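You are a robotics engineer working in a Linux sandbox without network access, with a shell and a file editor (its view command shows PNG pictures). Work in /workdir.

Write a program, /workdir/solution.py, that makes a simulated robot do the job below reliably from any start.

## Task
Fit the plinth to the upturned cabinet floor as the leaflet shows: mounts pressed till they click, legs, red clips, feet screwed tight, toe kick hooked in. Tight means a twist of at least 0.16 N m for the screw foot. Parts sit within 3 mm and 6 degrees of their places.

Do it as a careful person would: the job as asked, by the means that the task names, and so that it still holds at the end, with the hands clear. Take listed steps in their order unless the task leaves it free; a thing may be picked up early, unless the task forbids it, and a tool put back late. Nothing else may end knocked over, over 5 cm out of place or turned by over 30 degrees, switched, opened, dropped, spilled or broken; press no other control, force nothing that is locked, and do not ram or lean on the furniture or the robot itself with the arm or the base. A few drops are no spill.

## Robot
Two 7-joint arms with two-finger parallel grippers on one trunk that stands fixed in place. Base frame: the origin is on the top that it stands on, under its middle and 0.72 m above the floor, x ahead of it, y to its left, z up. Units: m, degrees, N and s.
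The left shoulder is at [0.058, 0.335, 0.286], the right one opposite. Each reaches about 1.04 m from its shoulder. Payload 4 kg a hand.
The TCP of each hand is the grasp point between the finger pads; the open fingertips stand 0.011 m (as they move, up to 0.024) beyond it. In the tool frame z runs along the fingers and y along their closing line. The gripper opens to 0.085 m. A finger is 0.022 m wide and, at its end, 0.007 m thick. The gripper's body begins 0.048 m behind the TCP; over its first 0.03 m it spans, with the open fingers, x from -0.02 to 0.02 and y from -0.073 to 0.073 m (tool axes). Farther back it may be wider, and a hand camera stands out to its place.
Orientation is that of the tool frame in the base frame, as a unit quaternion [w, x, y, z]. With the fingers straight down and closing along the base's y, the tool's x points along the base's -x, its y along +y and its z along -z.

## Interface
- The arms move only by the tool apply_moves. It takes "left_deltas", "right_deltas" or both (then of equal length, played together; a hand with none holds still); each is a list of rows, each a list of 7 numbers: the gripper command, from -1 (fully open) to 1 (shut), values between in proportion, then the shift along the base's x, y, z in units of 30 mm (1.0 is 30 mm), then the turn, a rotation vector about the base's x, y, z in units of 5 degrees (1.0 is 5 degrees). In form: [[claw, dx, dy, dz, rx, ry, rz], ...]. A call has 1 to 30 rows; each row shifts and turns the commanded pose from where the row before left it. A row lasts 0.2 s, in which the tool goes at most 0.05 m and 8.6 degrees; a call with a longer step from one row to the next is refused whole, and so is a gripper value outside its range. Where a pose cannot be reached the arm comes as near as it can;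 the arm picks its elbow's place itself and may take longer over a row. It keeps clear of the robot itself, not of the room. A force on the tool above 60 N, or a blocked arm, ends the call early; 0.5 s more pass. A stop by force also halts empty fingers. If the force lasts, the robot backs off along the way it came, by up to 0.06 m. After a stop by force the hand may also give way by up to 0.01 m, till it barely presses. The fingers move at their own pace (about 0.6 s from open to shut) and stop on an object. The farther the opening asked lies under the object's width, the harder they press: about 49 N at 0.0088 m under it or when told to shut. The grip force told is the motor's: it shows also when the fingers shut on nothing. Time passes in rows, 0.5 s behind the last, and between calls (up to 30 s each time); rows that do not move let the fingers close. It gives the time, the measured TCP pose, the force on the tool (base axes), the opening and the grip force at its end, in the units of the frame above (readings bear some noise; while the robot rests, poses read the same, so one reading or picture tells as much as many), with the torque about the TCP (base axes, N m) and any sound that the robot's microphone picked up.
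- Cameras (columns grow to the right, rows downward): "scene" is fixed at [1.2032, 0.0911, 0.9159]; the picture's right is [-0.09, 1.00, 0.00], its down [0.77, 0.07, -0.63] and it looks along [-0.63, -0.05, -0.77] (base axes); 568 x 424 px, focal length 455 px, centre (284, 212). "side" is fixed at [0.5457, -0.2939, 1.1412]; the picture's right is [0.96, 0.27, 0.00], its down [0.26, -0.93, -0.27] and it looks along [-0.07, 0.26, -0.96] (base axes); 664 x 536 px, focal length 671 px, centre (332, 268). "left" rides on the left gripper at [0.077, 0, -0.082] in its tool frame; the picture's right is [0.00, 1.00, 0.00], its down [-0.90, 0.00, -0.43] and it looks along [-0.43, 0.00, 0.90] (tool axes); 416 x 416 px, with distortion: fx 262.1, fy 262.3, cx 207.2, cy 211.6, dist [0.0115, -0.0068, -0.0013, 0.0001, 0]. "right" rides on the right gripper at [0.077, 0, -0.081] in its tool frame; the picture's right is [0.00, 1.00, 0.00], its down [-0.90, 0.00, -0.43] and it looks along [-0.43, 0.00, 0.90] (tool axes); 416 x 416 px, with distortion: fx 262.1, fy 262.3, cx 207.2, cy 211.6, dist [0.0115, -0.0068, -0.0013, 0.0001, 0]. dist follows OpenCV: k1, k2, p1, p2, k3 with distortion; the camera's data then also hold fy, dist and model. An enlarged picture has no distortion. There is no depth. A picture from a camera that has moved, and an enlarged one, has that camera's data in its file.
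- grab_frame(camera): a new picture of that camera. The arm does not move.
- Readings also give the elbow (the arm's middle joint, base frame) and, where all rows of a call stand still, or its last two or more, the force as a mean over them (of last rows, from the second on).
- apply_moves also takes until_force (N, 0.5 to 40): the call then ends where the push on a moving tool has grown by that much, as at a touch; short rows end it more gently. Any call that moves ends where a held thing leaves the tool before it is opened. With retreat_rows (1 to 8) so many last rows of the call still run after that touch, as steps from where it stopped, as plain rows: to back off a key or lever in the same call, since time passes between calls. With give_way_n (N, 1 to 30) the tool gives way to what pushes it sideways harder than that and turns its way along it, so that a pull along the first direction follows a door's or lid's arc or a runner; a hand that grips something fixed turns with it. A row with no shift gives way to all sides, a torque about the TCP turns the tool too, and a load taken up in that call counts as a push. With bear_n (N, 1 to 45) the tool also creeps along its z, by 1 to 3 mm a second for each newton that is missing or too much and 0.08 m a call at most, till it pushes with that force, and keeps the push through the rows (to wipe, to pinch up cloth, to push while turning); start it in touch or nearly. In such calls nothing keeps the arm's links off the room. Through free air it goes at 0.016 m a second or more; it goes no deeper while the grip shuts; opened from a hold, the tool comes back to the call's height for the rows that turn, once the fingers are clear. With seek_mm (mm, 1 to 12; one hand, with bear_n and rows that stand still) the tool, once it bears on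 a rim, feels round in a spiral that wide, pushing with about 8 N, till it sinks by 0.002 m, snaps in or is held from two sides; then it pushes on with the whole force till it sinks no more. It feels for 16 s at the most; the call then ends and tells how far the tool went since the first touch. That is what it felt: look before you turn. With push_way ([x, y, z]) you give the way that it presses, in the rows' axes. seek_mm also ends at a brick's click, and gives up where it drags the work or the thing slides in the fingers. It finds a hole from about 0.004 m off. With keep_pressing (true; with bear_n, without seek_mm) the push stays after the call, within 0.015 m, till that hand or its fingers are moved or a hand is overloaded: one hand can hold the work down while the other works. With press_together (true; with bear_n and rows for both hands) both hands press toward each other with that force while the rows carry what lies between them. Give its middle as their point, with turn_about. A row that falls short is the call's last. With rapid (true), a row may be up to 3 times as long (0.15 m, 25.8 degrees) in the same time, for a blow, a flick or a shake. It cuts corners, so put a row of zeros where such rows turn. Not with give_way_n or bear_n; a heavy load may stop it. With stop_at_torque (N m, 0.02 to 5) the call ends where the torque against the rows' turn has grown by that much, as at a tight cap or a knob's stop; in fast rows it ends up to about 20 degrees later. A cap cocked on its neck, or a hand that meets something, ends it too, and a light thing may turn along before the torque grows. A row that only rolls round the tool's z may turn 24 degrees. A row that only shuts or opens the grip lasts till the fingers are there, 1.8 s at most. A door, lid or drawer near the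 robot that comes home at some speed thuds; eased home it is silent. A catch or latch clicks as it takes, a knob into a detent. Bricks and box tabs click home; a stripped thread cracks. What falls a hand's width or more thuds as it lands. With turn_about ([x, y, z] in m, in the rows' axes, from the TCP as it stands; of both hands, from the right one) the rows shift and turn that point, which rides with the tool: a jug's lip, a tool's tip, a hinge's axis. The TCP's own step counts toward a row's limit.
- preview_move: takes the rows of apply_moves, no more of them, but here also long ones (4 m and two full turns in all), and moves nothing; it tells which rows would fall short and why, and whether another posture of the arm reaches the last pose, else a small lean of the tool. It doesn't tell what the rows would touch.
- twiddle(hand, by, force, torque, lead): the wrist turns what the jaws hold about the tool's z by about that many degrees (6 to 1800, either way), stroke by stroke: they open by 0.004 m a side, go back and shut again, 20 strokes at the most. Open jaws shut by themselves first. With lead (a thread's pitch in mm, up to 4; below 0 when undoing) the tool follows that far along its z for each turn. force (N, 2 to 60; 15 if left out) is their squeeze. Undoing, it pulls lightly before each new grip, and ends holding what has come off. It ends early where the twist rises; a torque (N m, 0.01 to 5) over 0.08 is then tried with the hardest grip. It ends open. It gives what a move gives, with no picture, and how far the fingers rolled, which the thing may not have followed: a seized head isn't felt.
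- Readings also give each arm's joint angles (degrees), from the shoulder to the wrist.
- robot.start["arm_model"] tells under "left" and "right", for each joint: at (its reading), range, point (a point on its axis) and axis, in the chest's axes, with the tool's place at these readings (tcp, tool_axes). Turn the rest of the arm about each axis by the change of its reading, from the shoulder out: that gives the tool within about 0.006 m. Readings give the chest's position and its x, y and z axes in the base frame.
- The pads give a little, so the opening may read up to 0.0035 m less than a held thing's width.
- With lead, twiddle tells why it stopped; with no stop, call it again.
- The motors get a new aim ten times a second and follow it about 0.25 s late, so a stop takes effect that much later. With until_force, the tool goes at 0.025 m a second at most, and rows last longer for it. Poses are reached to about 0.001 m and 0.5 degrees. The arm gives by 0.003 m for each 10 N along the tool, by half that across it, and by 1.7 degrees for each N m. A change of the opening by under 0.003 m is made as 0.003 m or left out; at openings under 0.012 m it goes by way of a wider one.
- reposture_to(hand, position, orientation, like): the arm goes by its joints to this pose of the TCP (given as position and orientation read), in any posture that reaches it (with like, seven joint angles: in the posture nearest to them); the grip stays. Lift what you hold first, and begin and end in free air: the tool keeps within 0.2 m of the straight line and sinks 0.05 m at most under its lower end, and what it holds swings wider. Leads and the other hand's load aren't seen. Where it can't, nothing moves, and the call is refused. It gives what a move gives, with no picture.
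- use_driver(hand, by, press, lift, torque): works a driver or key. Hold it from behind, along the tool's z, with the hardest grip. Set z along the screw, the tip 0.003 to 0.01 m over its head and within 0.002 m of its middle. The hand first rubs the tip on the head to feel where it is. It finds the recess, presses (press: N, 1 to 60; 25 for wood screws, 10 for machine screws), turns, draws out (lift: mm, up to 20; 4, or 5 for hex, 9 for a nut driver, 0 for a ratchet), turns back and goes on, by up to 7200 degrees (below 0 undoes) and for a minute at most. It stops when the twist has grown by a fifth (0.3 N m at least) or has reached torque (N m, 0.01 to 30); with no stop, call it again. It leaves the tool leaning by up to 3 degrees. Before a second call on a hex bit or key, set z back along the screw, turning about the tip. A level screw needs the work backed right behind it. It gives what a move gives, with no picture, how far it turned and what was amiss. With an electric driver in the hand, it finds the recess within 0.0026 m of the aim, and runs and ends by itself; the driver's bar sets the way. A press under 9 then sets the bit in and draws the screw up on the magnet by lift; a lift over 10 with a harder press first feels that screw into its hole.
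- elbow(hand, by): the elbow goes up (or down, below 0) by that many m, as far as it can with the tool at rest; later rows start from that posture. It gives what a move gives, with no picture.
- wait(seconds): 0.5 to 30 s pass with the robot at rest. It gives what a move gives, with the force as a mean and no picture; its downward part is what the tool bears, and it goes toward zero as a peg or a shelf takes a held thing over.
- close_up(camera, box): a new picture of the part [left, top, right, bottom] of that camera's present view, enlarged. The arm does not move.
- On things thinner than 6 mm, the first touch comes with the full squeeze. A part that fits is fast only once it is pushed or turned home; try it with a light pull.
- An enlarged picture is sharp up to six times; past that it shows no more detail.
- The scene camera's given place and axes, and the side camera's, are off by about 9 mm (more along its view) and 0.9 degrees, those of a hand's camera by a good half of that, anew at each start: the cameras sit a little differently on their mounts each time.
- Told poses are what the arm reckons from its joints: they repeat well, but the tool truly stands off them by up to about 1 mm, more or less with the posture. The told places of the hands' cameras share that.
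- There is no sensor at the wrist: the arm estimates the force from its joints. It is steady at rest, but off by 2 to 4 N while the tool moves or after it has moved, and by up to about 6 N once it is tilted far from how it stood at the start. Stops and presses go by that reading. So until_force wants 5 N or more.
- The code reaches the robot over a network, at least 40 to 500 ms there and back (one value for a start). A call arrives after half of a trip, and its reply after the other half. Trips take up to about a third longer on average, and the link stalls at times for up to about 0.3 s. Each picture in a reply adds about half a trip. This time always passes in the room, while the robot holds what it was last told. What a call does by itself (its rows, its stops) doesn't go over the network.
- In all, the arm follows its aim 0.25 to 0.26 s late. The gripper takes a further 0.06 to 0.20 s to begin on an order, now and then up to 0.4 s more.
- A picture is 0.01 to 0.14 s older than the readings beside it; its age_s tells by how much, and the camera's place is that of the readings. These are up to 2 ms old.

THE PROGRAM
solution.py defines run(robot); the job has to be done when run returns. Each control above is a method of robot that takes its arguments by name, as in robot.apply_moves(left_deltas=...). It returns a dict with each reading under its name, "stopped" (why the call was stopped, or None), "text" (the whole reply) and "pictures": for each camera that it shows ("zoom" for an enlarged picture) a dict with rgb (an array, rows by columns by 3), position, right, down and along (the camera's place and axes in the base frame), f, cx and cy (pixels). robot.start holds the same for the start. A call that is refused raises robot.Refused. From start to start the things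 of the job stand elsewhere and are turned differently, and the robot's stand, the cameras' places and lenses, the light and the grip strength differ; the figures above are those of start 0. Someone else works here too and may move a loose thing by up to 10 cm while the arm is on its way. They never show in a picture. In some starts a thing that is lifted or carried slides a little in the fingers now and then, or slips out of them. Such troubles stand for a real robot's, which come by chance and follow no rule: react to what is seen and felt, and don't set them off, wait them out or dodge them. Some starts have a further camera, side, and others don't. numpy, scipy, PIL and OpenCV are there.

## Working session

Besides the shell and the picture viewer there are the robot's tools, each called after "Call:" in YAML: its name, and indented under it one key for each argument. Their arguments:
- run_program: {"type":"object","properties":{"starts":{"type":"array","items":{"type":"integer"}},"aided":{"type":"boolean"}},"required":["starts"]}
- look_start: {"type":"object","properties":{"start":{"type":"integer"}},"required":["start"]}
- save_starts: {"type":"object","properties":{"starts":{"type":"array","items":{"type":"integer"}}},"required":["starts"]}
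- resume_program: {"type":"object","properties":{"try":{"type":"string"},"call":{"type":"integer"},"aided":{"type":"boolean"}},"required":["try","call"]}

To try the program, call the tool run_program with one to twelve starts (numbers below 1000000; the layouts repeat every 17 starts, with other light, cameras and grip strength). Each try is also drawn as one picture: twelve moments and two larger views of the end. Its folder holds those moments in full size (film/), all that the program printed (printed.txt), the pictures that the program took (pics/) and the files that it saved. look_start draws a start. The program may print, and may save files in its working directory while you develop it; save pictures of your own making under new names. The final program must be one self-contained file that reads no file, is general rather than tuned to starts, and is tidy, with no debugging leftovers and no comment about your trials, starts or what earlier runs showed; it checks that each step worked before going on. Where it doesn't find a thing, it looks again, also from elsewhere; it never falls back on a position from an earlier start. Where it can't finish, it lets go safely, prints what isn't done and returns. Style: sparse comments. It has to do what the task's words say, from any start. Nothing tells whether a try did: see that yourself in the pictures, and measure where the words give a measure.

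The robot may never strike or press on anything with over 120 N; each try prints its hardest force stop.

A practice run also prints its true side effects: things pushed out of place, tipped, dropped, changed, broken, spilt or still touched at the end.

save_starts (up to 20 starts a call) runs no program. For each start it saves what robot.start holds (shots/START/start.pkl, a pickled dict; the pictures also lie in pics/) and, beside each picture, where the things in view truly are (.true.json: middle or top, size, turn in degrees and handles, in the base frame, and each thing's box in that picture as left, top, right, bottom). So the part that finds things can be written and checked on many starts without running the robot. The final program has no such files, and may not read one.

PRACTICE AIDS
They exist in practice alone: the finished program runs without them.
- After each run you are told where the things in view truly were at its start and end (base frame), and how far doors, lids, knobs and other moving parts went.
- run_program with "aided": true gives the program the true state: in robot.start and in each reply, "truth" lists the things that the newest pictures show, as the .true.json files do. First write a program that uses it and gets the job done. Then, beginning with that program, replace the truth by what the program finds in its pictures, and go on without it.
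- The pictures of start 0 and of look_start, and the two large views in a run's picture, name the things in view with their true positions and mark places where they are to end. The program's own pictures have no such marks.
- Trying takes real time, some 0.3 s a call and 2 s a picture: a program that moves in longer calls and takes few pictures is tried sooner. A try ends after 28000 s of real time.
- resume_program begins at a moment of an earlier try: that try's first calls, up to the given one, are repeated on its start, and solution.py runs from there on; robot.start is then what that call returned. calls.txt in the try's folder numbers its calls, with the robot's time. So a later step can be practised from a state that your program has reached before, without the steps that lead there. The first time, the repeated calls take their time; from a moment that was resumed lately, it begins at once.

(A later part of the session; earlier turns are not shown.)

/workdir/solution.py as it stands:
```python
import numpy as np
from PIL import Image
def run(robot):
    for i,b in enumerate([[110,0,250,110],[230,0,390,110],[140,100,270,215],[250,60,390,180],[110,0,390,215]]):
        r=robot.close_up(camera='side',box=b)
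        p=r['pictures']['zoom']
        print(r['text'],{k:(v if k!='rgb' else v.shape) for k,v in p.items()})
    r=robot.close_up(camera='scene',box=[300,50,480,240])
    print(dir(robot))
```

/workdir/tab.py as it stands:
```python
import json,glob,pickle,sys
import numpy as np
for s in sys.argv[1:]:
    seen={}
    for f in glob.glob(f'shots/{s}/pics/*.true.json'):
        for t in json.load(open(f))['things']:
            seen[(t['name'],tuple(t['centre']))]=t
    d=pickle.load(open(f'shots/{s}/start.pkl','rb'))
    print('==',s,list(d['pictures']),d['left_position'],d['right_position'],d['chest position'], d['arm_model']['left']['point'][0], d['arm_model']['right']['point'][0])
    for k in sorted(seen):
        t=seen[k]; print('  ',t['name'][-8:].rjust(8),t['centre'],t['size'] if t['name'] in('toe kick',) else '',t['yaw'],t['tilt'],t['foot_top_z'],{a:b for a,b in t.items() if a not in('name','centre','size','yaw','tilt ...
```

View /workdir/runs/002_start0/pics/005_zoom.png

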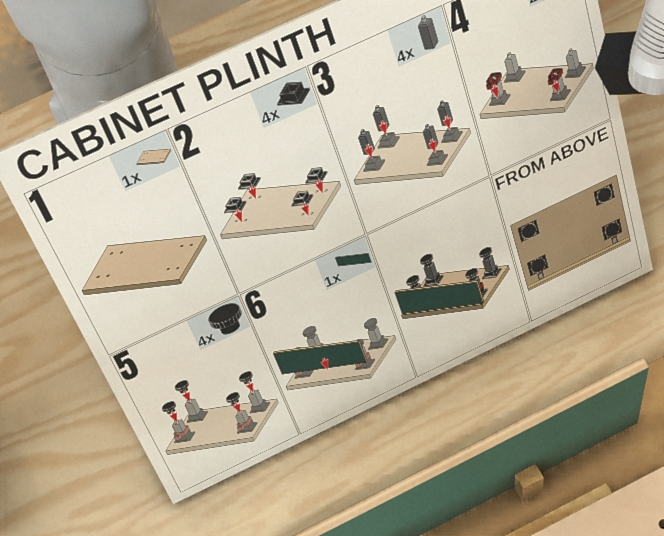

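View /workdir/runs/002_start0/pics/001_zoom.png

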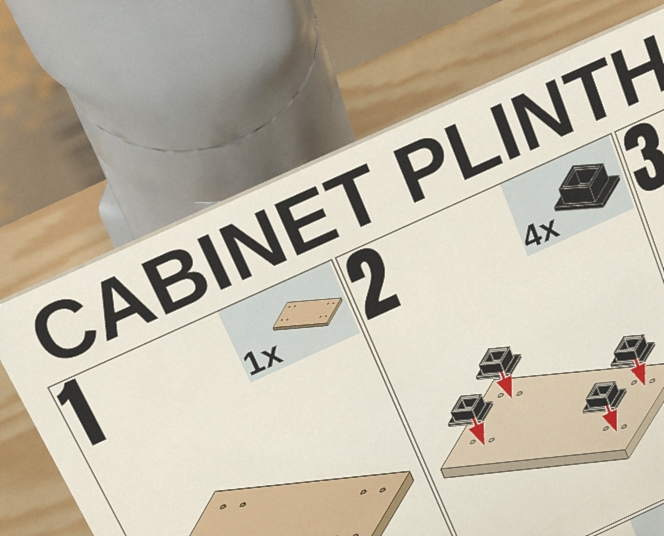

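View /workdir/runs/002_start0/pics/002_zoom.png

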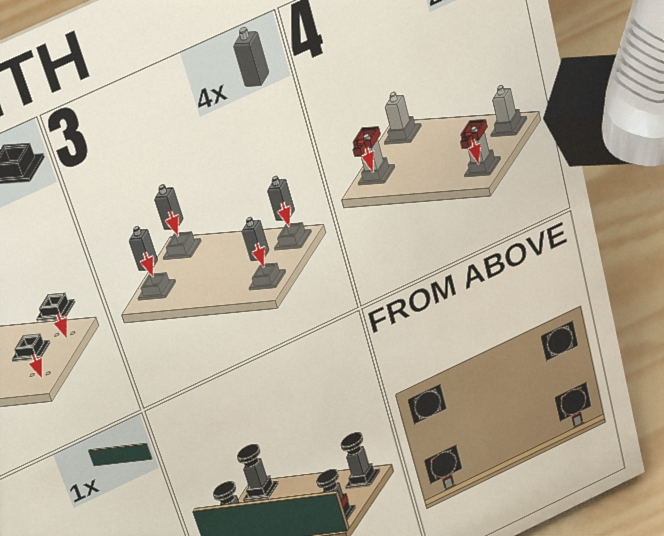

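View /workdir/runs/002_start0/pics/003_zoom.png

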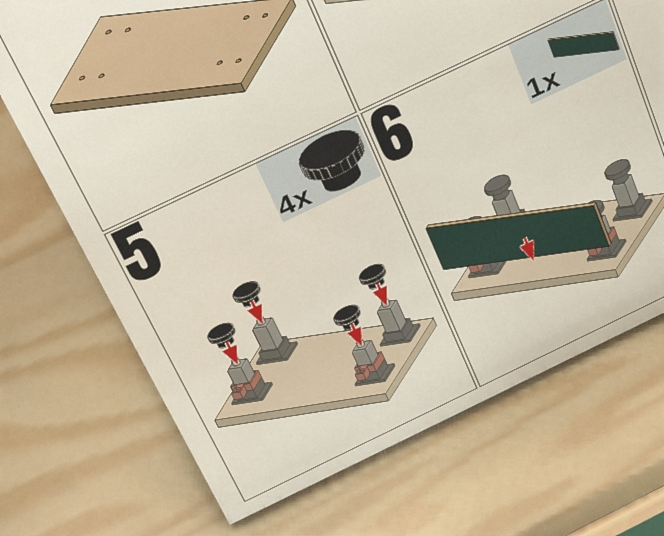

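View /workdir/runs/002_start0/pics/004_zoom.png

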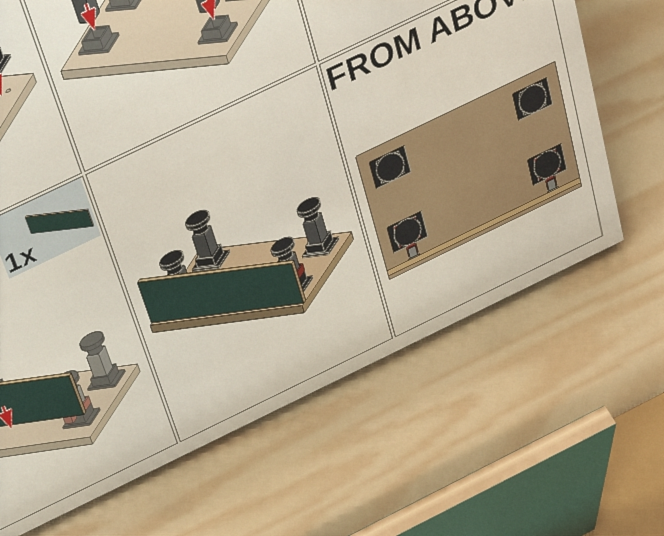

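View /workdir/runs/002_start0/film.png

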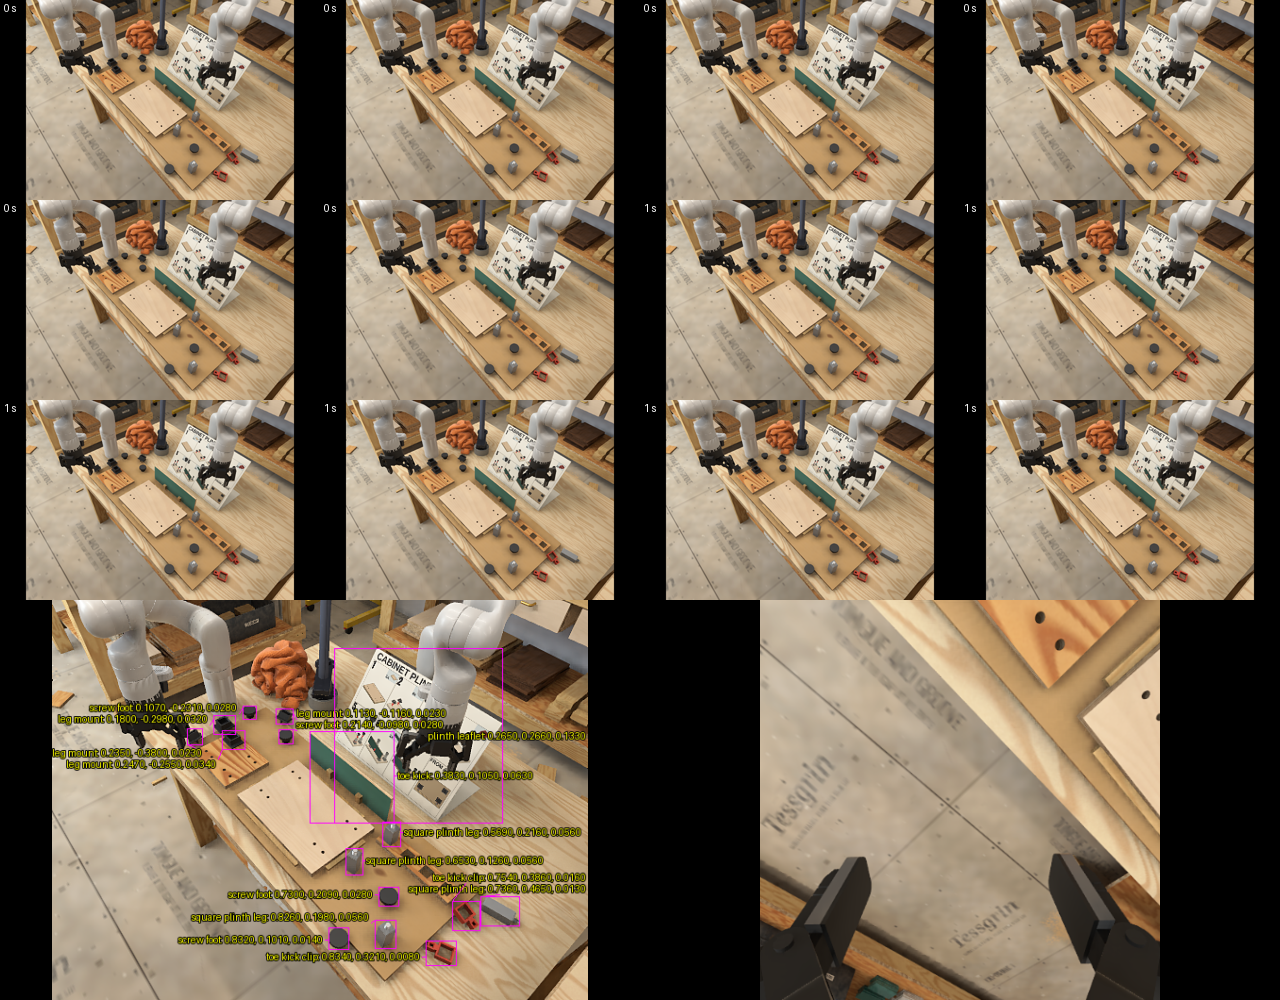

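```bash
cd /workdir; cat > lib0.py <<'E'
import numpy as np, time
from scipy.spatial.transform import Rotation as Rot
def quat2R(q): return Rot.from_quat([q[1],q[2],q[3],q[0]]).as_matrix()
def R2quat(R):
    q=Rot.from_matrix(R).as_quat(); return [q[3],q[0],q[1],q[2]]
def Rz(a): return Rot.from_euler('z',a,degrees=True).as_matrix()
def Ry(a): return Rot.from_euler('y',a,degrees=True).as_matrix()
def Rx(a): return Rot.from_euler('x',a,degrees=True).as_matrix()
DOWN=np.diag([-1.,1,-1])
class Arm:
    def __init__(s,robot,side):
        s.r=robot; s.side=side; s.g=-1; s.upd(robot.start)
    def upd(s,r):
        s.last=r
        s.p=np.array(r[s.side+'_position']); s.R=quat2R(r[s.side+'_orientation'])
        return r
    def rows(s,p,R,step=0.04,ang=8):
        d=np.array(p)-s.p; w=Rot.from_matrix(R@s.R.T).as_rotvec(degrees=True)
        n=int(max(1,np.ceil(np.linalg.norm(d)/step),np.ceil(np.linalg.norm(w)/ang)))
        return [[s.g,*(d/n/0.03),*(w/n/5)] for _ in range(n)]
    def go(s,p,R=None,step=0.04,ang=8,**k):
        if R is None: R=s.R
        rows=s.rows(p,R,step,ang)
        for i in range(0,len(rows),30):
            t=time.time()
            r=s.upd(s.r.apply_moves(**{s.side+'_deltas':rows[i:i+30]},**k))
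            if r['stopped']: print('STOP',r['stopped']); break
        return r
    def grip(s,w,n=1):
        s.g=float(np.clip(1-2*w/0.085,-1,1))
        return s.upd(s.r.apply_moves(**{s.side+'_deltas':[[s.g,0,0,0,0,0,0]]*n}))
    def lookpose(s,tgt,yaw,dist,tilt=0):
        R=Rz(yaw)@Ry(tilt)@DOWN
        c=np.array([0.077,0,-0.082]); a=np.array([-0.431,0,0.902])
        return np.array(tgt)-R@(c+a*dist),R
    def zoom(s,tgt,half):
        c=s.p+s.R@np.array([0.077,0,-0.082]); a=s.R@np.array([-0.431,0,0.902]); rt=s.R[:,1]; dn=np.cross(a,rt)
        d=np.array(tgt)-c; z=d@a; u=208+262*(d@rt)/z; v=208+262*(d@dn)/z; h=max(35,262*half/z)
        u=np.clip(u,h,416-h); v=np.clip(v,h,416-h)
        return s.r.close_up(camera=s.side,box=[int(u-h),int(v-h),int(u+h),int(v+h)])
E
cat > exp1.py <<'E'
def run(robot):
    L=Arm(robot,'left'); R=Arm(robot,'right')
    print(robot.start.get('truth'))
    t=time.time()
    r=L.go([0.6,0.27,0.26])
    print(time.time()-t, r['text'], list(r), type(r['pictures']), list(r['pictures']))
    t=time.time()
    r=L.go([0.65,0.27,0.26])
    print(time.time()-t)
    t=time.time(); a=r['pictures']['left']['rgb']; print(time.time()-t,a.shape)
    t=time.time(); r=robot.grab_frame(camera='left'); print(time.time()-t,r['text'],list(r))
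    t=time.time(); r=robot.wait(seconds=0.5); print(time.time()-t,r['text'],list(r))
    t=time.time(); r=robot.preview_move(left_deltas=[[-1,20,0,0,0,0,0]]); print(time.time()-t,r['text'],list(r))
    for tgt,yaw in [([0.834,0.321,0.008],0),([0.736,0.465,0.013],0),([0.826,0.198,0.056],0),([0.73,0.209,0.028],0)]:
        L.go(*L.lookpose(tgt,yaw,0.24))
        t=time.time(); r=L.zoom(tgt,0.05); print(time.time()-t,r['text'])
    for tgt,yaw in [([0.235,-0.38,0.023],0),([0.247,-0.255,0.034],0),([0.18,-0.298,0.032],0)]:
        R.go(*R.lookpose(tgt,yaw,0.24,25))
        print(R.last['text'])
        r=R.zoom(tgt,0.05)
E
cat lib0.py exp1.py > solution.py
```

```text
(no output)
```

Call:
run_program:
  starts: [0]
  aided: true

```text
start 0: the program crashed; ended at 2 s after 2 calls; force stops 0; side effects: none; picture: runs/003_start0/film.png
truly, at the start (base frame, m): square plinth leg middle [0.569, 0.216, 0.056], turned 45.0 degrees; square plinth leg middle [0.736, 0.465, 0.013], turned 59.0 degrees; square plinth leg middle [0.826, 0.198, 0.056], turned 126.0 degrees; square plinth leg middle [0.653, 0.126, 0.056], turned 151.0 degrees; toe kick clip middle [0.834, 0.321, 0.008], turned -22.0 degrees; toe kick clip middle [0.754, 0.386, 0.016], turned 130.0 degrees; toe kick middle [0.383, 0.105, 0.063], turned 45.0 degrees; leg mount middle [0.18, -0.298, 0.032], turned 133.0 degrees; leg mount middle [0.235, -0.38, 0.023], turned -154.0 degrees; leg mount middle [0.247, -0.255, 0.034], turned 45.0 degrees; leg mount middle [0.113, -0.116, 0.023], turned 169.0 degrees; screw foot middle [0.107, -0.231, 0.028], turned 160.0 degrees; screw foot middle [0.214, -0.098, 0.028], turned 173.0 degrees; screw foot middle [0.73, 0.209, 0.028], turned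 102.0 degrees; screw foot middle [0.832, 0.101, 0.014], turned -74.0 degrees; plinth leaflet middle [0.265, 0.266, 0.133], turned 44.0 degrees
truly, at the end (base frame, m): square plinth leg middle [0.569, 0.216, 0.056], turned 45.0 degrees; square plinth leg middle [0.736, 0.465, 0.013], turned 59.0 degrees; square plinth leg middle [0.826, 0.198, 0.056], turned 126.0 degrees; square plinth leg middle [0.653, 0.126, 0.056], turned 151.0 degrees; toe kick clip middle [0.834, 0.321, 0.008], turned -22.0 degrees; toe kick clip middle [0.754, 0.386, 0.016], turned 130.0 degrees; toe kick middle [0.383, 0.105, 0.063], turned 45.0 degrees; leg mount middle [0.18, -0.298, 0.032], turned 133.0 degrees; leg mount middle [0.235, -0.38, 0.023], turned -154.0 degrees; leg mount middle [0.247, -0.255, 0.034], turned 45.0 degrees; leg mount middle [0.113, -0.116, 0.023], turned 169.0 degrees; screw foot middle [0.107, -0.231, 0.028], turned 160.0 degrees; screw foot middle [0.214, -0.098, 0.028], turned 173.0 degrees; screw foot middle [0.73, 0.209, 0.028], turned 102.0 degrees; screw foot middle [0.832, 0.101, 0.014], turned -74.0 degrees; upturned cabinet floor middle [0.499, -0.011, 0.023], turned 45.0 degrees
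ze': [0.056, 0.044, 0.036], 'yaw': 169.0, 'tilt': 31, 'foot_top_z': [-0.01, 0.057]}, {'name': 'screw foot', 'centre': [0.107, -0.231, 0.028], 'size': [0.043, 0.043, 0.028], 'yaw': 160.0, 'tilt': 0, 'foot_top_z': [0.014, 0.042]}, {'name': 'screw foot', 'centre': [0.214, -0.098, 0.028], 'size': [0.043, 0.043, 0.028], 'yaw': 173.0, 'tilt': 0, 'foot_top_z': [0.014, 0.042]}, {'name': 'screw foot', 'centre': [0.73, 0.209, 0.028], 'size': [0.043, 0.043, 0.028], 'yaw': 102.0, 'tilt': 0, 'foot_top_z': [0.014, 0.042]}, {'name': 'screw foot', 'centre': [0.832, 0.101, 0.014], 'size': [0.043, 0.043, 0.028], 'yaw': -74.0, 'tilt': 0, 'foot_top_z': [0.0, 0.028]}, {'name': 'plinth leaflet', 'centre': [0.265, 0.266, 0.133], 'size': [0.42, 0.193, 0.265], 'yaw': 44.0, 'tilt': 0, 'foot_top_z': [0.0, 0.265]}]
0.8055293560028076 time_s: 1.0
left_position: [0.6002, 0.2696, 0.2595]
left_orientation: [-0.002, 0.001, 1.0, 0.0]
left_wrist_force: [-1.0, 0.1, -2.0]
left_torque: [-0.06, -0.11, -0.08]
left_grip_width: 0.0851
left_grip_force: 0.1
left_joint angles: [-18.9, 44.4, -55.2, 66.2, 35.1, 85.7, 150.0]
left_elbow: [0.3331, 0.4319, 0.5902]
right_position: [0.499, -0.3355, 0.2447]
right_orientation: [0.002, 0.0, 1.0, -0.001]
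right_wrist_force: [0.0, -0.1, 0.0]
right_torque: [0.01, 0.0, 0.0]
right_grip_width: 0.0851
right_grip_force: 0.0
right_joint angles: [-44.4, 49.7, -87.6, 91.0, 49.9, 87.5, 135.2]
right_elbow: [0.2782, -0.56, 0.5629]
left joints allow a turn about the tool's z of: [30.0, -360.0]
chest position: [-0.0001, -0.0, 0.2859]
chest axes: [[1.0, 0.0, 0.0], [0.0, 1.0, 0.0], [0.0, 0.0, 1.0]] ['stopped', 'text', 'time_s', 'left_position', 'left_orientation', 'left_wrist_force', 'left_torque', 'left_grip_width', 'left_grip_force', 'left_joint angles', 'left_elbow', 'right_position', 'right_orientation', 'right_wrist_force', 'right_torque', 'right_grip_width', 'right_grip_force', 'right_joint angles', 'right_elbow', "left joints allow a turn about the tool's z of", 'chest position', 'chest axes', 'truth', 'pictures'] <class 'dict'> []
0.8209264278411865
Traceback (most recent call last):
  File "solution.py", line 50, in run
    t=time.time(); a=r['pictures']['left']['rgb']; print(time.time()-t,a.shape)
                     ~~~~~~~~~~~~~^^^^^^^^
KeyError: 'left'
```

```bash
cd /workdir; ls runs; ls runs/003*/pics; cat runs/003*/calls.txt
```

```text
002_start0
003_start0
000_left.json
000_left.png
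000_right.json
000_right.png
000_scene.json
000_scene.png
000_side.json
000_side.png
1 1.0 s apply_moves
2 2.0 s apply_moves
```

```bash
cd /workdir; sed -i "/a=r\['pictures'\]/d; /print(robot.start.get/d" exp1.py; cat lib0.py exp1.py > solution.py
```

```text
(no output)
```

Call:
run_program:
  starts: [0]
  aided: true

```text
start 0: the program ran to its end; ended at 18 s after 19 calls; force stops 0; side effects: none; picture: runs/004_start0/film.png
truly, at the start (base frame, m): square plinth leg middle [0.569, 0.216, 0.056], turned 45.0 degrees; square plinth leg middle [0.736, 0.465, 0.013], turned 59.0 degrees; square plinth leg middle [0.826, 0.198, 0.056], turned 126.0 degrees; square plinth leg middle [0.653, 0.126, 0.056], turned 151.0 degrees; toe kick clip middle [0.834, 0.321, 0.008], turned -22.0 degrees; toe kick clip middle [0.754, 0.386, 0.016], turned 130.0 degrees; toe kick middle [0.383, 0.105, 0.063], turned 45.0 degrees; leg mount middle [0.18, -0.298, 0.032], turned 133.0 degrees; leg mount middle [0.235, -0.38, 0.023], turned -154.0 degrees; leg mount middle [0.247, -0.255, 0.034], turned 45.0 degrees; leg mount middle [0.113, -0.116, 0.023], turned 169.0 degrees; screw foot middle [0.107, -0.231, 0.028], turned 160.0 degrees; screw foot middle [0.214, -0.098, 0.028], turned 173.0 degrees; screw foot middle [0.73, 0.209, 0.028], turned 102.0 degrees; screw foot middle [0.832, 0.101, 0.014], turned -74.0 degrees; plinth leaflet middle [0.265, 0.266, 0.133], turned 44.0 degrees
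truly, at the end (base frame, m): square plinth leg middle [0.569, 0.216, 0.056], turned 45.0 degrees; square plinth leg middle [0.736, 0.465, 0.013], turned 59.0 degrees; square plinth leg middle [0.826, 0.198, 0.056], turned 126.0 degrees; square plinth leg middle [0.653, 0.126, 0.056], turned 151.0 degrees; toe kick clip middle [0.834, 0.321, 0.008], turned -22.0 degrees; toe kick clip middle [0.754, 0.386, 0.016], turned 130.0 degrees; toe kick middle [0.383, 0.105, 0.063], turned 45.0 degrees; leg mount middle [0.18, -0.298, 0.032], turned 133.0 degrees; leg mount middle [0.235, -0.38, 0.023], turned -154.0 degrees; leg mount middle [0.247, -0.255, 0.034], turned 45.0 degrees; leg mount middle [0.113, -0.116, 0.023], turned 169.0 degrees; screw foot middle [0.107, -0.231, 0.028], turned 160.0 degrees; screw foot middle [0.214, -0.098, 0.028], turned 173.0 degrees; screw foot middle [0.73, 0.209, 0.028], turned 102.0 degrees; screw foot middle [0.832, 0.101, 0.014], turned -74.0 degrees; upturned cabinet floor middle [0.499, -0.011, 0.023], turned 45.0 degrees
045166 3.82 times; it has an f, cx and cy of its own
0.407031774520874 3.79 times; it has an f, cx and cy of its own
time_s: 15.2
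left_position: [0.7036, 0.2085, 0.162]
left_orientation: [0.0, 0.0, 1.0, 0.001]
left_wrist_force: [-0.6, 0.5, -0.6]
left_torque: [-0.09, -0.31, 0.01]
left_grip_width: 0.0851
left_grip_force: 0.0
left_joint angles: [-6.3, 66.9, -66.4, 43.4, 57.6, 91.9, 147.2]
left_elbow: [0.4421, 0.3811, 0.4559]
right_position: [0.2677, -0.3803, 0.1554]
right_orientation: [-0.216, 0.001, 0.976, 0.0]
right_wrist_force: [0.5, 1.2, 0.5]
right_torque: [-0.28, -0.02, 0.14]
right_grip_width: 0.0851
right_grip_force: 0.2
right_joint angles: [-58.5, 54.5, -86.2, 119.4, 39.4, 86.0, 129.7]
right_elbow: [0.2269, -0.625, 0.5349]
right joints allow a turn about the tool's z of: [360.0, -80.0]
chest position: [-0.0001, -0.0, 0.2859]
chest axes: [[1.0, -0.0001, 0.0], [0.0001, 1.0, 0.0], [0.0, 0.0, 1.0]]
time_s: 16.8
left_position: [0.7036, 0.2086, 0.1619]
left_orientation: [0.0, 0.0, 1.0, 0.001]
left_wrist_force: [-0.6, 0.5, -0.7]
left_torque: [-0.09, -0.33, -0.07]
left_grip_width: 0.0851
left_grip_force: 0.0
left_joint angles: [-6.3, 66.9, -66.4, 43.4, 57.6, 91.9, 147.2]
left_elbow: [0.441, 0.381, 0.456]
right_position: [0.2802, -0.2549, 0.1675]
right_orientation: [-0.216, 0.0, 0.976, -0.002]
right_wrist_force: [-0.7, 0.9, -0.4]
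right_torque: [-0.25, -0.11, -0.09]
right_grip_width: 0.0851
right_grip_force: 0.0
right_joint angles: [-36.7, 51.4, -83.3, 115.5, 32.3, 79.6, 116.2]
right_elbow: [0.314, -0.5329, 0.553]
right joints allow a turn about the tool's z of: [350.0, -100.0]
chest position: [-0.0001, -0.0, 0.2859]
chest axes: [[1.0, 0.0001, 0.0], [-0.0001, 1.0, 0.0], [0.0, 0.0, 1.0]]
time_s: 18.0
left_position: [0.7037, 0.2085, 0.1619]
left_orientation: [0.0, 0.0, 1.0, 0.001]
left_wrist_force: [-0.1, 0.4, -0.7]
left_torque: [-0.1, -0.19, -0.07]
left_grip_width: 0.0851
left_grip_force: 0.1
left_joint angles: [-6.3, 66.9, -66.4, 43.4, 57.6, 91.9, 147.2]
left_elbow: [0.4419, 0.381, 0.4562]
right_position: [0.2129, -0.2985, 0.1641]
right_orientation: [-0.214, 0.001, 0.977, 0.001]
right_wrist_force: [0.4, 1.3, -0.5]
right_torque: [-0.19, 0.13, 0.04]
right_grip_width: 0.0851
right_grip_force: 0.0
right_joint angles: [-49.5, 48.5, -90.2, 128.4, 31.0, 75.5, 116.8]
right_elbow: [0.2532, -0.574, 0.569]
right joints allow a turn about the tool's z of: [350.0, -120.0]
chest position: [-0.0001, -0.0, 0.2859]
chest axes: [[1.0, 0.0, 0.0], [0.0, 1.0, 0.0], [0.0, 0.0, 1.0]]
```

```bash
cd /workdir; ls runs; ls runs/004*/pics; cat runs/004*/calls.txt; grep -v '^right_\|^left_\|^chest' runs/004*/printed.txt
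```

```text
002_start0
003_start0
004_start0
000_left.json
000_left.png
000_right.json
000_right.png
000_scene.json
000_scene.png
000_side.json
000_side.png
003_left.json
003_left.png
008_zoom.json
008_zoom.png
010_zoom.json
010_zoom.png
013_zoom.json
013_zoom.png
015_zoom.json
015_zoom.png
017_zoom.json
017_zoom.png
020_zoom.json
020_zoom.png
022_zoom.json
022_zoom.png
1 1.0 s apply_moves
2 2.0 s apply_moves
3 2.1 s grab_frame
4 3.3 s wait
5 3.5 s preview_move
6 5.4 s apply_moves
7 5.5 s close_up
8 7.3 s apply_moves
9 7.5 s close_up
10 11.0 s apply_moves
11 11.2 s close_up
12 12.8 s apply_moves
13 12.9 s close_up
14 15.2 s apply_moves
15 15.3 s close_up
16 16.8 s apply_moves
17 16.9 s close_up
18 18.0 s apply_moves
19 18.1 s close_up
0.8205232620239258 time_s: 1.0
left joints allow a turn about the tool's z of: [30.0, -360.0]
0.813920259475708
0.49485206604003906 taken ['stopped', 'text', 'taken', 'truth', 'pictures']
0.8416397571563721 time_s: 3.3
0.20659470558166504 left hand would fall short: row 1 (row 1: joint 4, 7 at its end (1 is at the shoulder); short by 0.514 m and 0.0 degrees; no clear posture reaches the last pose from here) ['stopped', 'text', 'left hand would fall short', 'truth', 'pictures']
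0.5144298076629639 4.48 times; it has an f, cx and cy of its own
0.39400553703308105 3.82 times; it has an f, cx and cy of its own
0.505220890045166 3.82 times; it has an f, cx and cy of its own
0.407031774520874 3.79 times; it has an f, cx and cy of its own
time_s: 15.2
right joints allow a turn about the tool's z of: [360.0, -80.0]
time_s: 16.8
right joints allow a turn about the tool's z of: [350.0, -100.0]
time_s: 18.0
right joints allow a turn about the tool's z of: [350.0, -120.0]
```

```bash
cd /workdir; cat > mont.py <<'E'
import sys,glob
from PIL import Image, ImageDraw
out=sys.argv[1]; cols=int(sys.argv[2]); fs=sys.argv[3:]
ims=[Image.open(f).convert('RGB') for f in fs]
w=max(i.size[0] for i in ims); h=max(i.size[1] for i in ims)
W=Image.new('RGB',(w*cols,h*((len(ims)+cols-1)//cols)))
for k,i in enumerate(ims):
    W.paste(i,((k%cols)*w,(k//cols)*h)); ImageDraw.Draw(W).text(((k%cols)*w+3,(k//cols)*h+3),fs[k].split('/')[-1],fill=(255,255,0))
W.save(out)
E
python3 mont.py v/a.png 4 runs/004*/pics/*zoom.png runs/004*/pics/003_left.png; cat runs/004*/pics/008_zoom.json
```

```text
{"position": [0.6922, 0.3078, 0.252], "right": [0.0011, 1.0, 0.0013], "down": [0.9019, -0.0016, 0.432], "along": [0.432, 0.0007, -0.9019], "f": 1172.9, "cx": 153.0, "cy": 132.2, "age_s": 0.035}
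```

View /workdir/v/a.png

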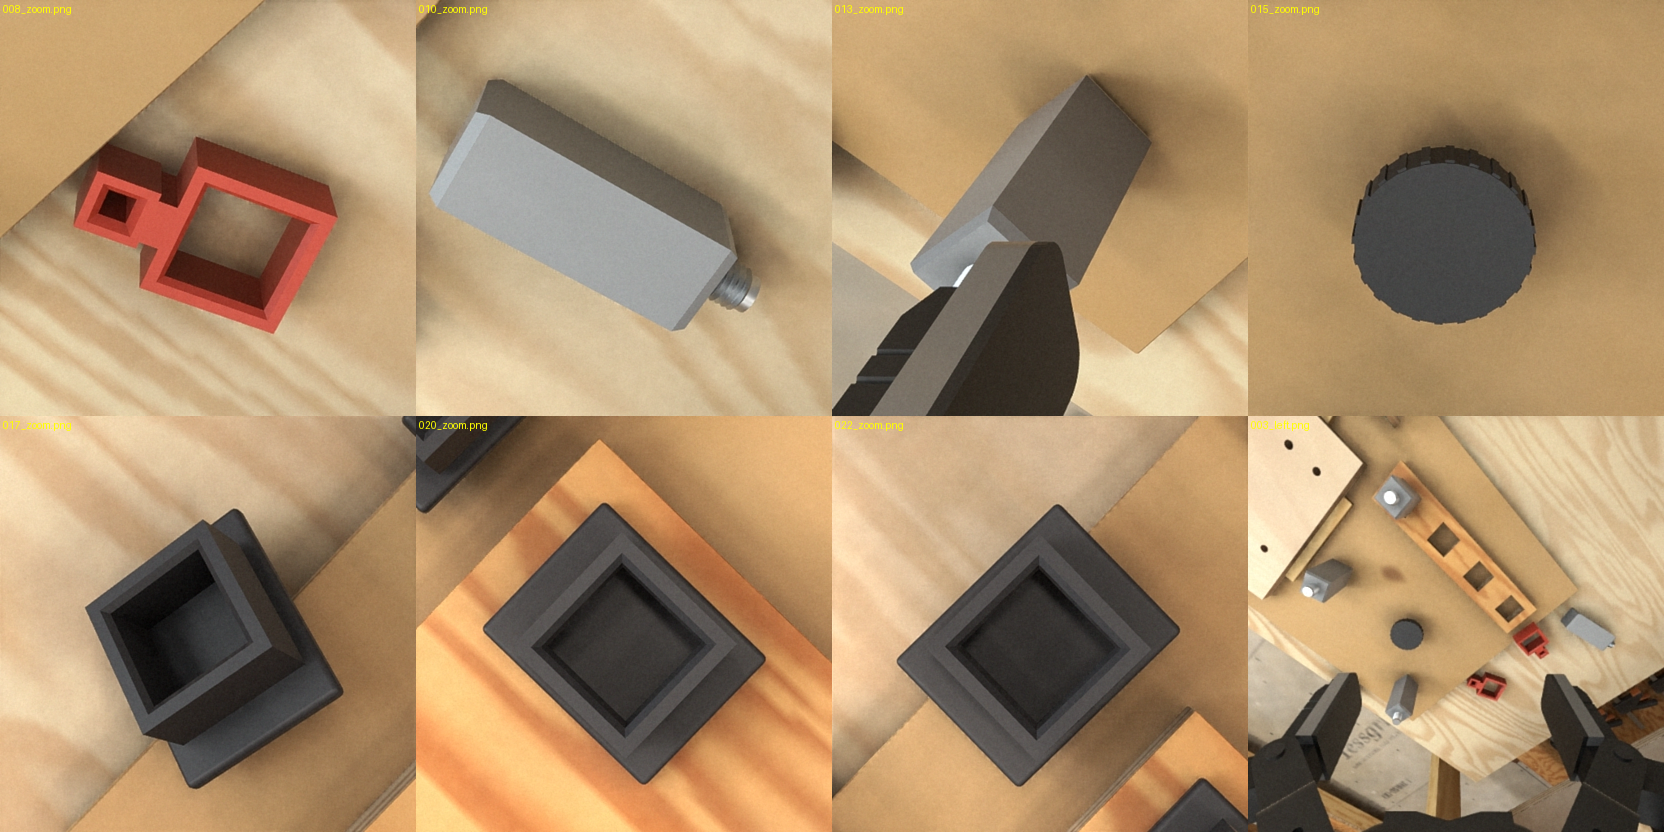

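```bash
cd /workdir; cat >> lib0.py <<'E'
import pickle
LOG=[]
def keep(tag,r,arm):
    p=list(r['pictures'].values())[0]
    LOG.append(dict(tag=tag,pic=p,side=arm.side,p=arm.p.copy(),R=arm.R.copy(),q=arm.last[arm.side+'_joint angles'],w=arm.last[arm.side+'_grip_width'],truth=r.get('truth')))
def dump(n): pickle.dump(LOG,open(n,'wb'))
def full(arm,tag='full'): keep(tag,arm.r.close_up(camera=arm.side,box=[0,0,416,416]),arm)
def settle(arm): arm.upd(arm.r.wait(seconds=0.5))
E
cat > exp2.py <<'E'
def run(robot):
    L=Arm(robot,'left'); R=Arm(robot,'right')
    C=np.array([0.499,-0.011,0.032]); J=Rz(45)
    pairs=[C+J@np.array([a*0.12,b,0]) for a in(-1,1) for b in (0.075,-0.05)]
    R.go([0.35,-0.45,0.35])
    for A in (L,R):
        A.go([A.p[0],A.p[1],0.36])
        for yaw,tilt,d in [(0,15,0.42),(45,15,0.40),(90,10,0.42),(135,15,0.42),(45,0,0.36),(0,25,0.34)] if A is L else [(0,15,0.42),(45,15,0.40),(90,10,0.42),(135,15,0.42),(45,0,0.36),(0,25,0.34)]:
            p,Rm=A.lookpose(C,yaw,d,tilt)
            r=A.go(p,Rm); settle(A)
            print(A.side,yaw,tilt,np.round(A.p-p,4),r[A.side+'_joint angles'],r.get(A.side+" joints allow a turn about the tool's z of"))
            full(A)
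            for i,t in enumerate(pairs): keep('pair%d'%i,A.zoom(t,0.06),A)
        A.go([A.p[0],A.p[1],0.36])
        A.go([0.55,0.4,0.36] if A is L else [0.4,-0.4,0.36],DOWN)
    dump('cal0.pkl')
E
cat lib0.py exp2.py > solution.py
```

```text
(no output)
```

Call:
run_program:
  starts: [0]
  aided: true

```text
start 0: the program ran to its end; ended at 64 s after 91 calls; force stops 0; side effects: none; picture: runs/005_start0/film.png
truly, at the start (base frame, m): square plinth leg middle [0.569, 0.216, 0.056], turned 45.0 degrees; square plinth leg middle [0.736, 0.465, 0.013], turned 59.0 degrees; square plinth leg middle [0.826, 0.198, 0.056], turned 126.0 degrees; square plinth leg middle [0.653, 0.126, 0.056], turned 151.0 degrees; toe kick clip middle [0.834, 0.321, 0.008], turned -22.0 degrees; toe kick clip middle [0.754, 0.386, 0.016], turned 130.0 degrees; toe kick middle [0.383, 0.105, 0.063], turned 45.0 degrees; leg mount middle [0.18, -0.298, 0.032], turned 133.0 degrees; leg mount middle [0.235, -0.38, 0.023], turned -154.0 degrees; leg mount middle [0.247, -0.255, 0.034], turned 45.0 degrees; leg mount middle [0.113, -0.116, 0.023], turned 169.0 degrees; screw foot middle [0.107, -0.231, 0.028], turned 160.0 degrees; screw foot middle [0.214, -0.098, 0.028], turned 173.0 degrees; screw foot middle [0.73, 0.209, 0.028], turned 102.0 degrees; screw foot middle [0.832, 0.101, 0.014], turned -74.0 degrees; plinth leaflet middle [0.265, 0.266, 0.133], turned 44.0 degrees
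truly, at the end (base frame, m): square plinth leg middle [0.569, 0.216, 0.056], turned 45.0 degrees; square plinth leg middle [0.736, 0.465, 0.013], turned 59.0 degrees; square plinth leg middle [0.826, 0.198, 0.056], turned 126.0 degrees; square plinth leg middle [0.653, 0.126, 0.056], turned 151.0 degrees; toe kick clip middle [0.834, 0.321, 0.008], turned -22.0 degrees; toe kick clip middle [0.754, 0.386, 0.016], turned 130.0 degrees; toe kick middle [0.383, 0.105, 0.063], turned 45.0 degrees; leg mount middle [0.18, -0.298, 0.032], turned 133.0 degrees; leg mount middle [0.235, -0.38, 0.023], turned -154.0 degrees; leg mount middle [0.247, -0.255, 0.034], turned 45.0 degrees; leg mount middle [0.113, -0.116, 0.023], turned 169.0 degrees; screw foot middle [0.107, -0.231, 0.028], turned 160.0 degrees; screw foot middle [0.214, -0.098, 0.028], turned 173.0 degrees; screw foot middle [0.73, 0.209, 0.028], turned 102.0 degrees; screw foot middle [0.832, 0.101, 0.014], turned -74.0 degrees; plinth leaflet middle [0.265, 0.266, 0.133], turned 44.0 degrees
left 0 15 [0.0019 0.0012 0.0001] [21.2, 50.1, -51.8, 34.6, 26.4, 114.3, 127.1] [50.0, -320.0]
left 45 15 [-0.0004 -0.0011 -0.0001] [13.2, 44.1, -49.1, 51.1, 16.7, 94.4, 84.5] [100.0, -280.0]
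left 90 10 [-0.0006  0.0004  0.0002] [22.7, 38.7, -36.0, 51.5, 15.4, 87.5, 39.3] [150.0, -230.0]
left 135 15 [ 0.0004 -0.0005 -0.0003] [22.9, 28.6, -25.2, 66.4, 12.2, 72.4, -1.1] [200.0, -190.0]
left 45 0 [-0.0001 -0.0005 -0.0009] [26.0, 41.1, -43.2, 62.7, 27.1, 85.4, 71.4] [120.0, -280.0]
left 0 25 [-0.005  -0.0027  0.0026] [24.9, 61.2, -32.1, 20.5, 12.2, 117.1, 135.1] [40.0, -320.0]
right 0 15 [ 0.002  -0.0013  0.0004] [15.1, 52.1, -67.7, 38.9, 36.3, 115.4, 122.5] [320.0, -50.0]
right 45 15 [-0.0013  0.0018 -0.0008] [21.5, 51.3, -56.8, 39.2, 39.3, 117.1, 169.8] [360.0, 0.0]
right 90 10 [-0.0132  0.0296 -0.0138] [18.4, 52.1, -66.7, 42.7, 46.8, 117.5, 175.4] [360.0, 0.0]
right 135 15 [-0.0301 -0.0042 -0.0182] [18.2, 51.8, -66.8, 43.8, 47.0, 116.8, 175.9] [360.0, 0.0]
right 45 0 [-0.0004 -0.0004 -0.0003] [-4.5, 43.1, -76.6, 81.9, 41.8, 87.2, 154.8] [360.0, -40.0]
right 0 25 [-0.0013 -0.0015  0.002 ] [21.9, 60.5, -32.8, 23.2, 12.6, 117.4, 140.3] [0.0, 0.0]
```

Call:
save_starts:
  starts: [17,18,33,50,67,1001]

```text
shots/17: start.pkl, pics/000_scene.true.json, pics/000_right.true.json, pics/000_left.true.json, pics/000_side.true.json
shots/18: start.pkl, pics/000_scene.true.json, pics/000_right.true.json, pics/000_left.true.json, pics/000_side.true.json
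start 33: the simulator could not run this start; take another
shots/50: start.pkl, pics/000_scene.true.json, pics/000_right.true.json, pics/000_left.true.json, pics/000_side.true.json
shots/67: start.pkl, pics/000_scene.true.json, pics/000_right.true.json, pics/000_left.true.json, pics/000_side.true.json
shots/1001: start.pkl, pics/000_scene.true.json, pics/000_right.true.json, pics/000_left.true.json, pics/000_side.true.json
```

```bash
cd /workdir; ls runs runs/005*; python3 tab.py 17 18 33 50 67 1001
```

```text
runs:
002_start0
003_start0
004_start0
005_start0

runs/005_start0:
cal0.pkl
calls.txt
film
film.png
pics
printed.txt
solution.py
== 17 ['scene', 'right', 'left', 'side'] [0.4836, 0.2487, 0.2633] [0.4991, -0.3356, 0.2441] [0.0001, -0.0, 0.2858] [0.06, 0.33, -0.1283] [0.06, -0.33, -0.1283]
   eg mount [0.113, -0.116, 0.023]  169.0 31 [-0.01, 0.057] 
   eg mount [0.18, -0.298, 0.032]  133.0 0 [0.014, 0.05] 
   eg mount [0.235, -0.38, 0.023]  -154.0 31 [-0.01, 0.057] 
   eg mount [0.247, -0.255, 0.034]  45.0 0 [0.016, 0.052] 
    leaflet [0.265, 0.266, 0.133]  44.0 0 [0.0, 0.265] 
   rew foot [0.107, -0.231, 0.028]  160.0 0 [0.014, 0.042] 
   rew foot [0.214, -0.098, 0.028]  173.0 0 [0.014, 0.042] 
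   rew foot [0.73, 0.209, 0.028]  102.0 0 [0.014, 0.042] 
   rew foot [0.832, 0.101, 0.014]  -74.0 0 [0.0, 0.028] 
   inth leg [0.569, 0.216, 0.056]  45.0 0 [0.014, 0.097] 
   inth leg [0.653, 0.126, 0.056]  151.0 0 [0.014, 0.097] 
   inth leg [0.736, 0.465, 0.013]  59.0 90 [0.0, 0.026] 
   inth leg [0.826, 0.198, 0.056]  126.0 0 [0.014, 0.097] 
   toe kick [0.383, 0.105, 0.063] [0.32, 0.026, 0.098] 45.0 0 [0.014, 0.112] 
   ick clip [0.754, 0.386, 0.016]  130.0 17 [0.0, 0.032] 
   ick clip [0.834, 0.321, 0.008]  -22.0 0 [0.0, 0.016] 
== 18 ['scene', 'right', 'left', 'side'] [0.4894, 0.2368, 0.2614] [0.4989, -0.3356, 0.2613] [-0.0003, -0.0001, 0.2858] [0.06, 0.33, -0.1283] [0.06, -0.33, -0.1283]
   eg mount [0.143, -0.069, 0.019]  117.0 3 [-0.001, 0.039] 
   eg mount [0.175, -0.279, 0.032]  131.0 0 [0.014, 0.05] 
   eg mount [0.318, -0.184, 0.034]  45.0 0 [0.016, 0.052] 
   eg mount [0.409, -0.192, 0.03]  152.0 30 [0.004, 0.057] 
    leaflet [0.206, 0.236, 0.133]  47.0 0 [0.0, 0.265] 
   rew foot [0.182, -0.003, 0.014]  -56.0 180 [0.0, 0.028] 
   rew foot [0.184, -0.184, 0.028]  -130.0 0 [0.014, 0.042] 
   rew foot [0.679, 0.245, 0.028]  -58.0 0 [0.014, 0.042] 
   rew foot [0.689, 0.088, 0.028]  118.0 0 [0.014, 0.042] 
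   inth leg [0.569, 0.216, 0.056]  45.0 0 [0.014, 0.097] 
   inth leg [0.651, 0.401, 0.056]  -65.0 0 [0.014, 0.097] 
   inth leg [0.754, 0.426, 0.013]  132.0 90 [0.0, 0.026] 
   inth leg [0.831, 0.21, 0.056]  -26.0 0 [0.014, 0.097] 
   toe kick [0.353, 0.125, 0.049] [0.32, 0.026, 0.098] -134.0 0 [0.0, 0.098] 
   ick clip [0.548, 0.285, 0.022]  21.0 0 [0.014, 0.03] 
   ick clip [0.759, 0.031, 0.015]  -54.0 28 [0.0, 0.031] Traceback (most recent call last):
  File "/workdir/tab.py", line 8, in <module>
    d=pickle.load(open(f'shots/{s}/start.pkl','rb'))
                  ~~~~^^^^^^^^^^^^^^^^^^^^^^^^^^^^^
FileNotFoundError: [Errno 2] No such file or directory: 'shots/33/start.pkl'
```

```bash
cd /workdir; python3 tab.py 50 67 1001;  python3 mont.py v/a.png 4 $(ls runs/005*/pics/*zoom.png | head -12); python3 mont.py v/b.png 2 shots/50/pics/000_scene.png shots/50/pics/000_side.png shots/17/pics/000_scene.png shots/18/pics/000_side.png
```

```text
== 50 ['scene', 'right', 'left', 'side'] [0.4875, 0.3418, 0.2621] [0.4985, -0.3353, 0.2623] [0.0, -0.0, 0.2858] [0.06, 0.33, -0.1283] [0.06, -0.33, -0.1283]
   eg mount [0.141, -0.039, 0.016]  66.0 30 [-0.01, 0.043] 
   eg mount [0.197, -0.205, 0.032]  148.0 0 [0.014, 0.05] 
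   eg mount [0.216, -0.418, 0.018]  135.0 180 [0.0, 0.036] 
   eg mount [0.378, -0.244, 0.034]  45.0 0 [0.016, 0.052] 
    leaflet [0.226, 0.253, 0.133]  41.0 0 [0.0, 0.265] 
   rew foot [0.088, -0.165, 0.028]  112.0 0 [0.014, 0.042] 
   rew foot [0.305, -0.106, 0.028]  169.0 0 [0.014, 0.042] 
   rew foot [0.697, 0.24, 0.028]  18.0 0 [0.014, 0.042] 
   rew foot [0.757, 0.378, 0.014]  -4.0 0 [0.0, 0.028] 
   inth leg [0.511, 0.33, 0.042]  -32.0 0 [0.0, 0.083] 
   inth leg [0.563, 0.297, 0.056]  -62.0 0 [0.014, 0.097] 
   inth leg [0.569, 0.216, 0.056]  45.0 0 [0.014, 0.097] 
   inth leg [0.694, 0.437, 0.042]  -37.0 0 [0.0, 0.083] 
   toe kick [0.383, 0.105, 0.063] [0.32, 0.026, 0.098] 45.0 0 [0.014, 0.112] 
   ick clip [0.652, 0.128, 0.022]  148.0 0 [0.014, 0.03] 
   ick clip [0.815, 0.208, 0.022]  169.0 0 [0.014, 0.03] 
== 67 ['scene', 'right', 'left', 'side'] [0.3918, 0.2405, 0.3618] [0.499, -0.3355, 0.2442] [-0.0, -0.0002, 0.2858] [0.06, 0.33, -0.1283] [0.06, -0.33, -0.1283]
   eg mount [0.141, -0.039, 0.016]  66.0 30 [-0.01, 0.043] 
   eg mount [0.197, -0.205, 0.032]  148.0 0 [0.014, 0.05] 
   eg mount [0.216, -0.418, 0.018]  135.0 180 [0.0, 0.036] 
   eg mount [0.378, -0.244, 0.034]  45.0 0 [0.016, 0.052] 
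    leaflet [0.227, 0.251, 0.133]  41.0 0 [0.0, 0.265] 
   rew foot [0.088, -0.165, 0.028]  112.0 0 [0.014, 0.042] 
   rew foot [0.305, -0.106, 0.028]  169.0 0 [0.014, 0.042] 
   rew foot [0.697, 0.24, 0.028]  18.0 0 [0.014, 0.042] 
   rew foot [0.757, 0.378, 0.014]  -4.0 0 [0.0, 0.028] 
   inth leg [0.511, 0.33, 0.042]  -32.0 0 [0.0, 0.083] 
   inth leg [0.563, 0.297, 0.056]  -62.0 0 [0.014, 0.097] 
   inth leg [0.569, 0.216, 0.056]  45.0 0 [0.014, 0.097] 
   inth leg [0.694, 0.437, 0.042]  -37.0 0 [0.0, 0.083] 
   toe kick [0.383, 0.105, 0.063] [0.32, 0.026, 0.098] 45.0 0 [0.014, 0.112] 
   ick clip [0.652, 0.128, 0.022]  148.0 0 [0.014, 0.03] 
   ick clip [0.815, 0.208, 0.022]  169.0 0 [0.014, 0.03] 
== 1001 ['scene', 'right', 'left', 'side'] [0.4331, 0.3283, 0.3618] [0.4524, -0.0865, 0.2637] [0.0001, 0.0, 0.2858] [0.06, 0.33, -0.1283] [0.06, -0.33, -0.1283]
   eg mount [0.115, -0.087, 0.016]  -168.0 30 [-0.01, 0.043] 
   eg mount [0.18, -0.017, 0.021]  25.0 102 [-0.004, 0.047] 
   eg mount [0.25, -0.359, 0.032]  -63.0 0 [0.014, 0.05] 
   eg mount [0.378, -0.244, 0.034]  45.0 0 [0.016, 0.052] 
   rew foot [0.124, -0.229, 0.028]  155.0 0 [0.014, 0.042] 
   rew foot [0.284, -0.152, 0.028]  134.0 0 [0.014, 0.042] 
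   rew foot [0.733, 0.192, 0.028]  -152.0 0 [0.014, 0.042] 
   rew foot [0.826, 0.281, 0.028]  119.0 0 [0.014, 0.042] 
   inth leg [0.517, 0.334, 0.042]  60.0 0 [0.0, 0.083] 
   inth leg [0.528, 0.279, 0.056]  130.0 0 [0.014, 0.097] 
   inth leg [0.569, 0.216, 0.056]  45.0 0 [0.014, 0.097] 
   inth leg [0.768, 0.119, 0.056]  -161.0 0 [0.014, 0.097] 
   toe kick [0.383, 0.105, 0.063] [0.32, 0.026, 0.098] 45.0 0 [0.014, 0.112] 
   ick clip [0.638, 0.173, 0.022]  -29.0 0 [0.014, 0.03] 
   ick clip [0.726, 0.068, 0.022]  104.0 0 [0.014, 0.03] 
   et floor [0.499, -0.011, 0.023]  45.0 0 [0.014, 0.032] 
```

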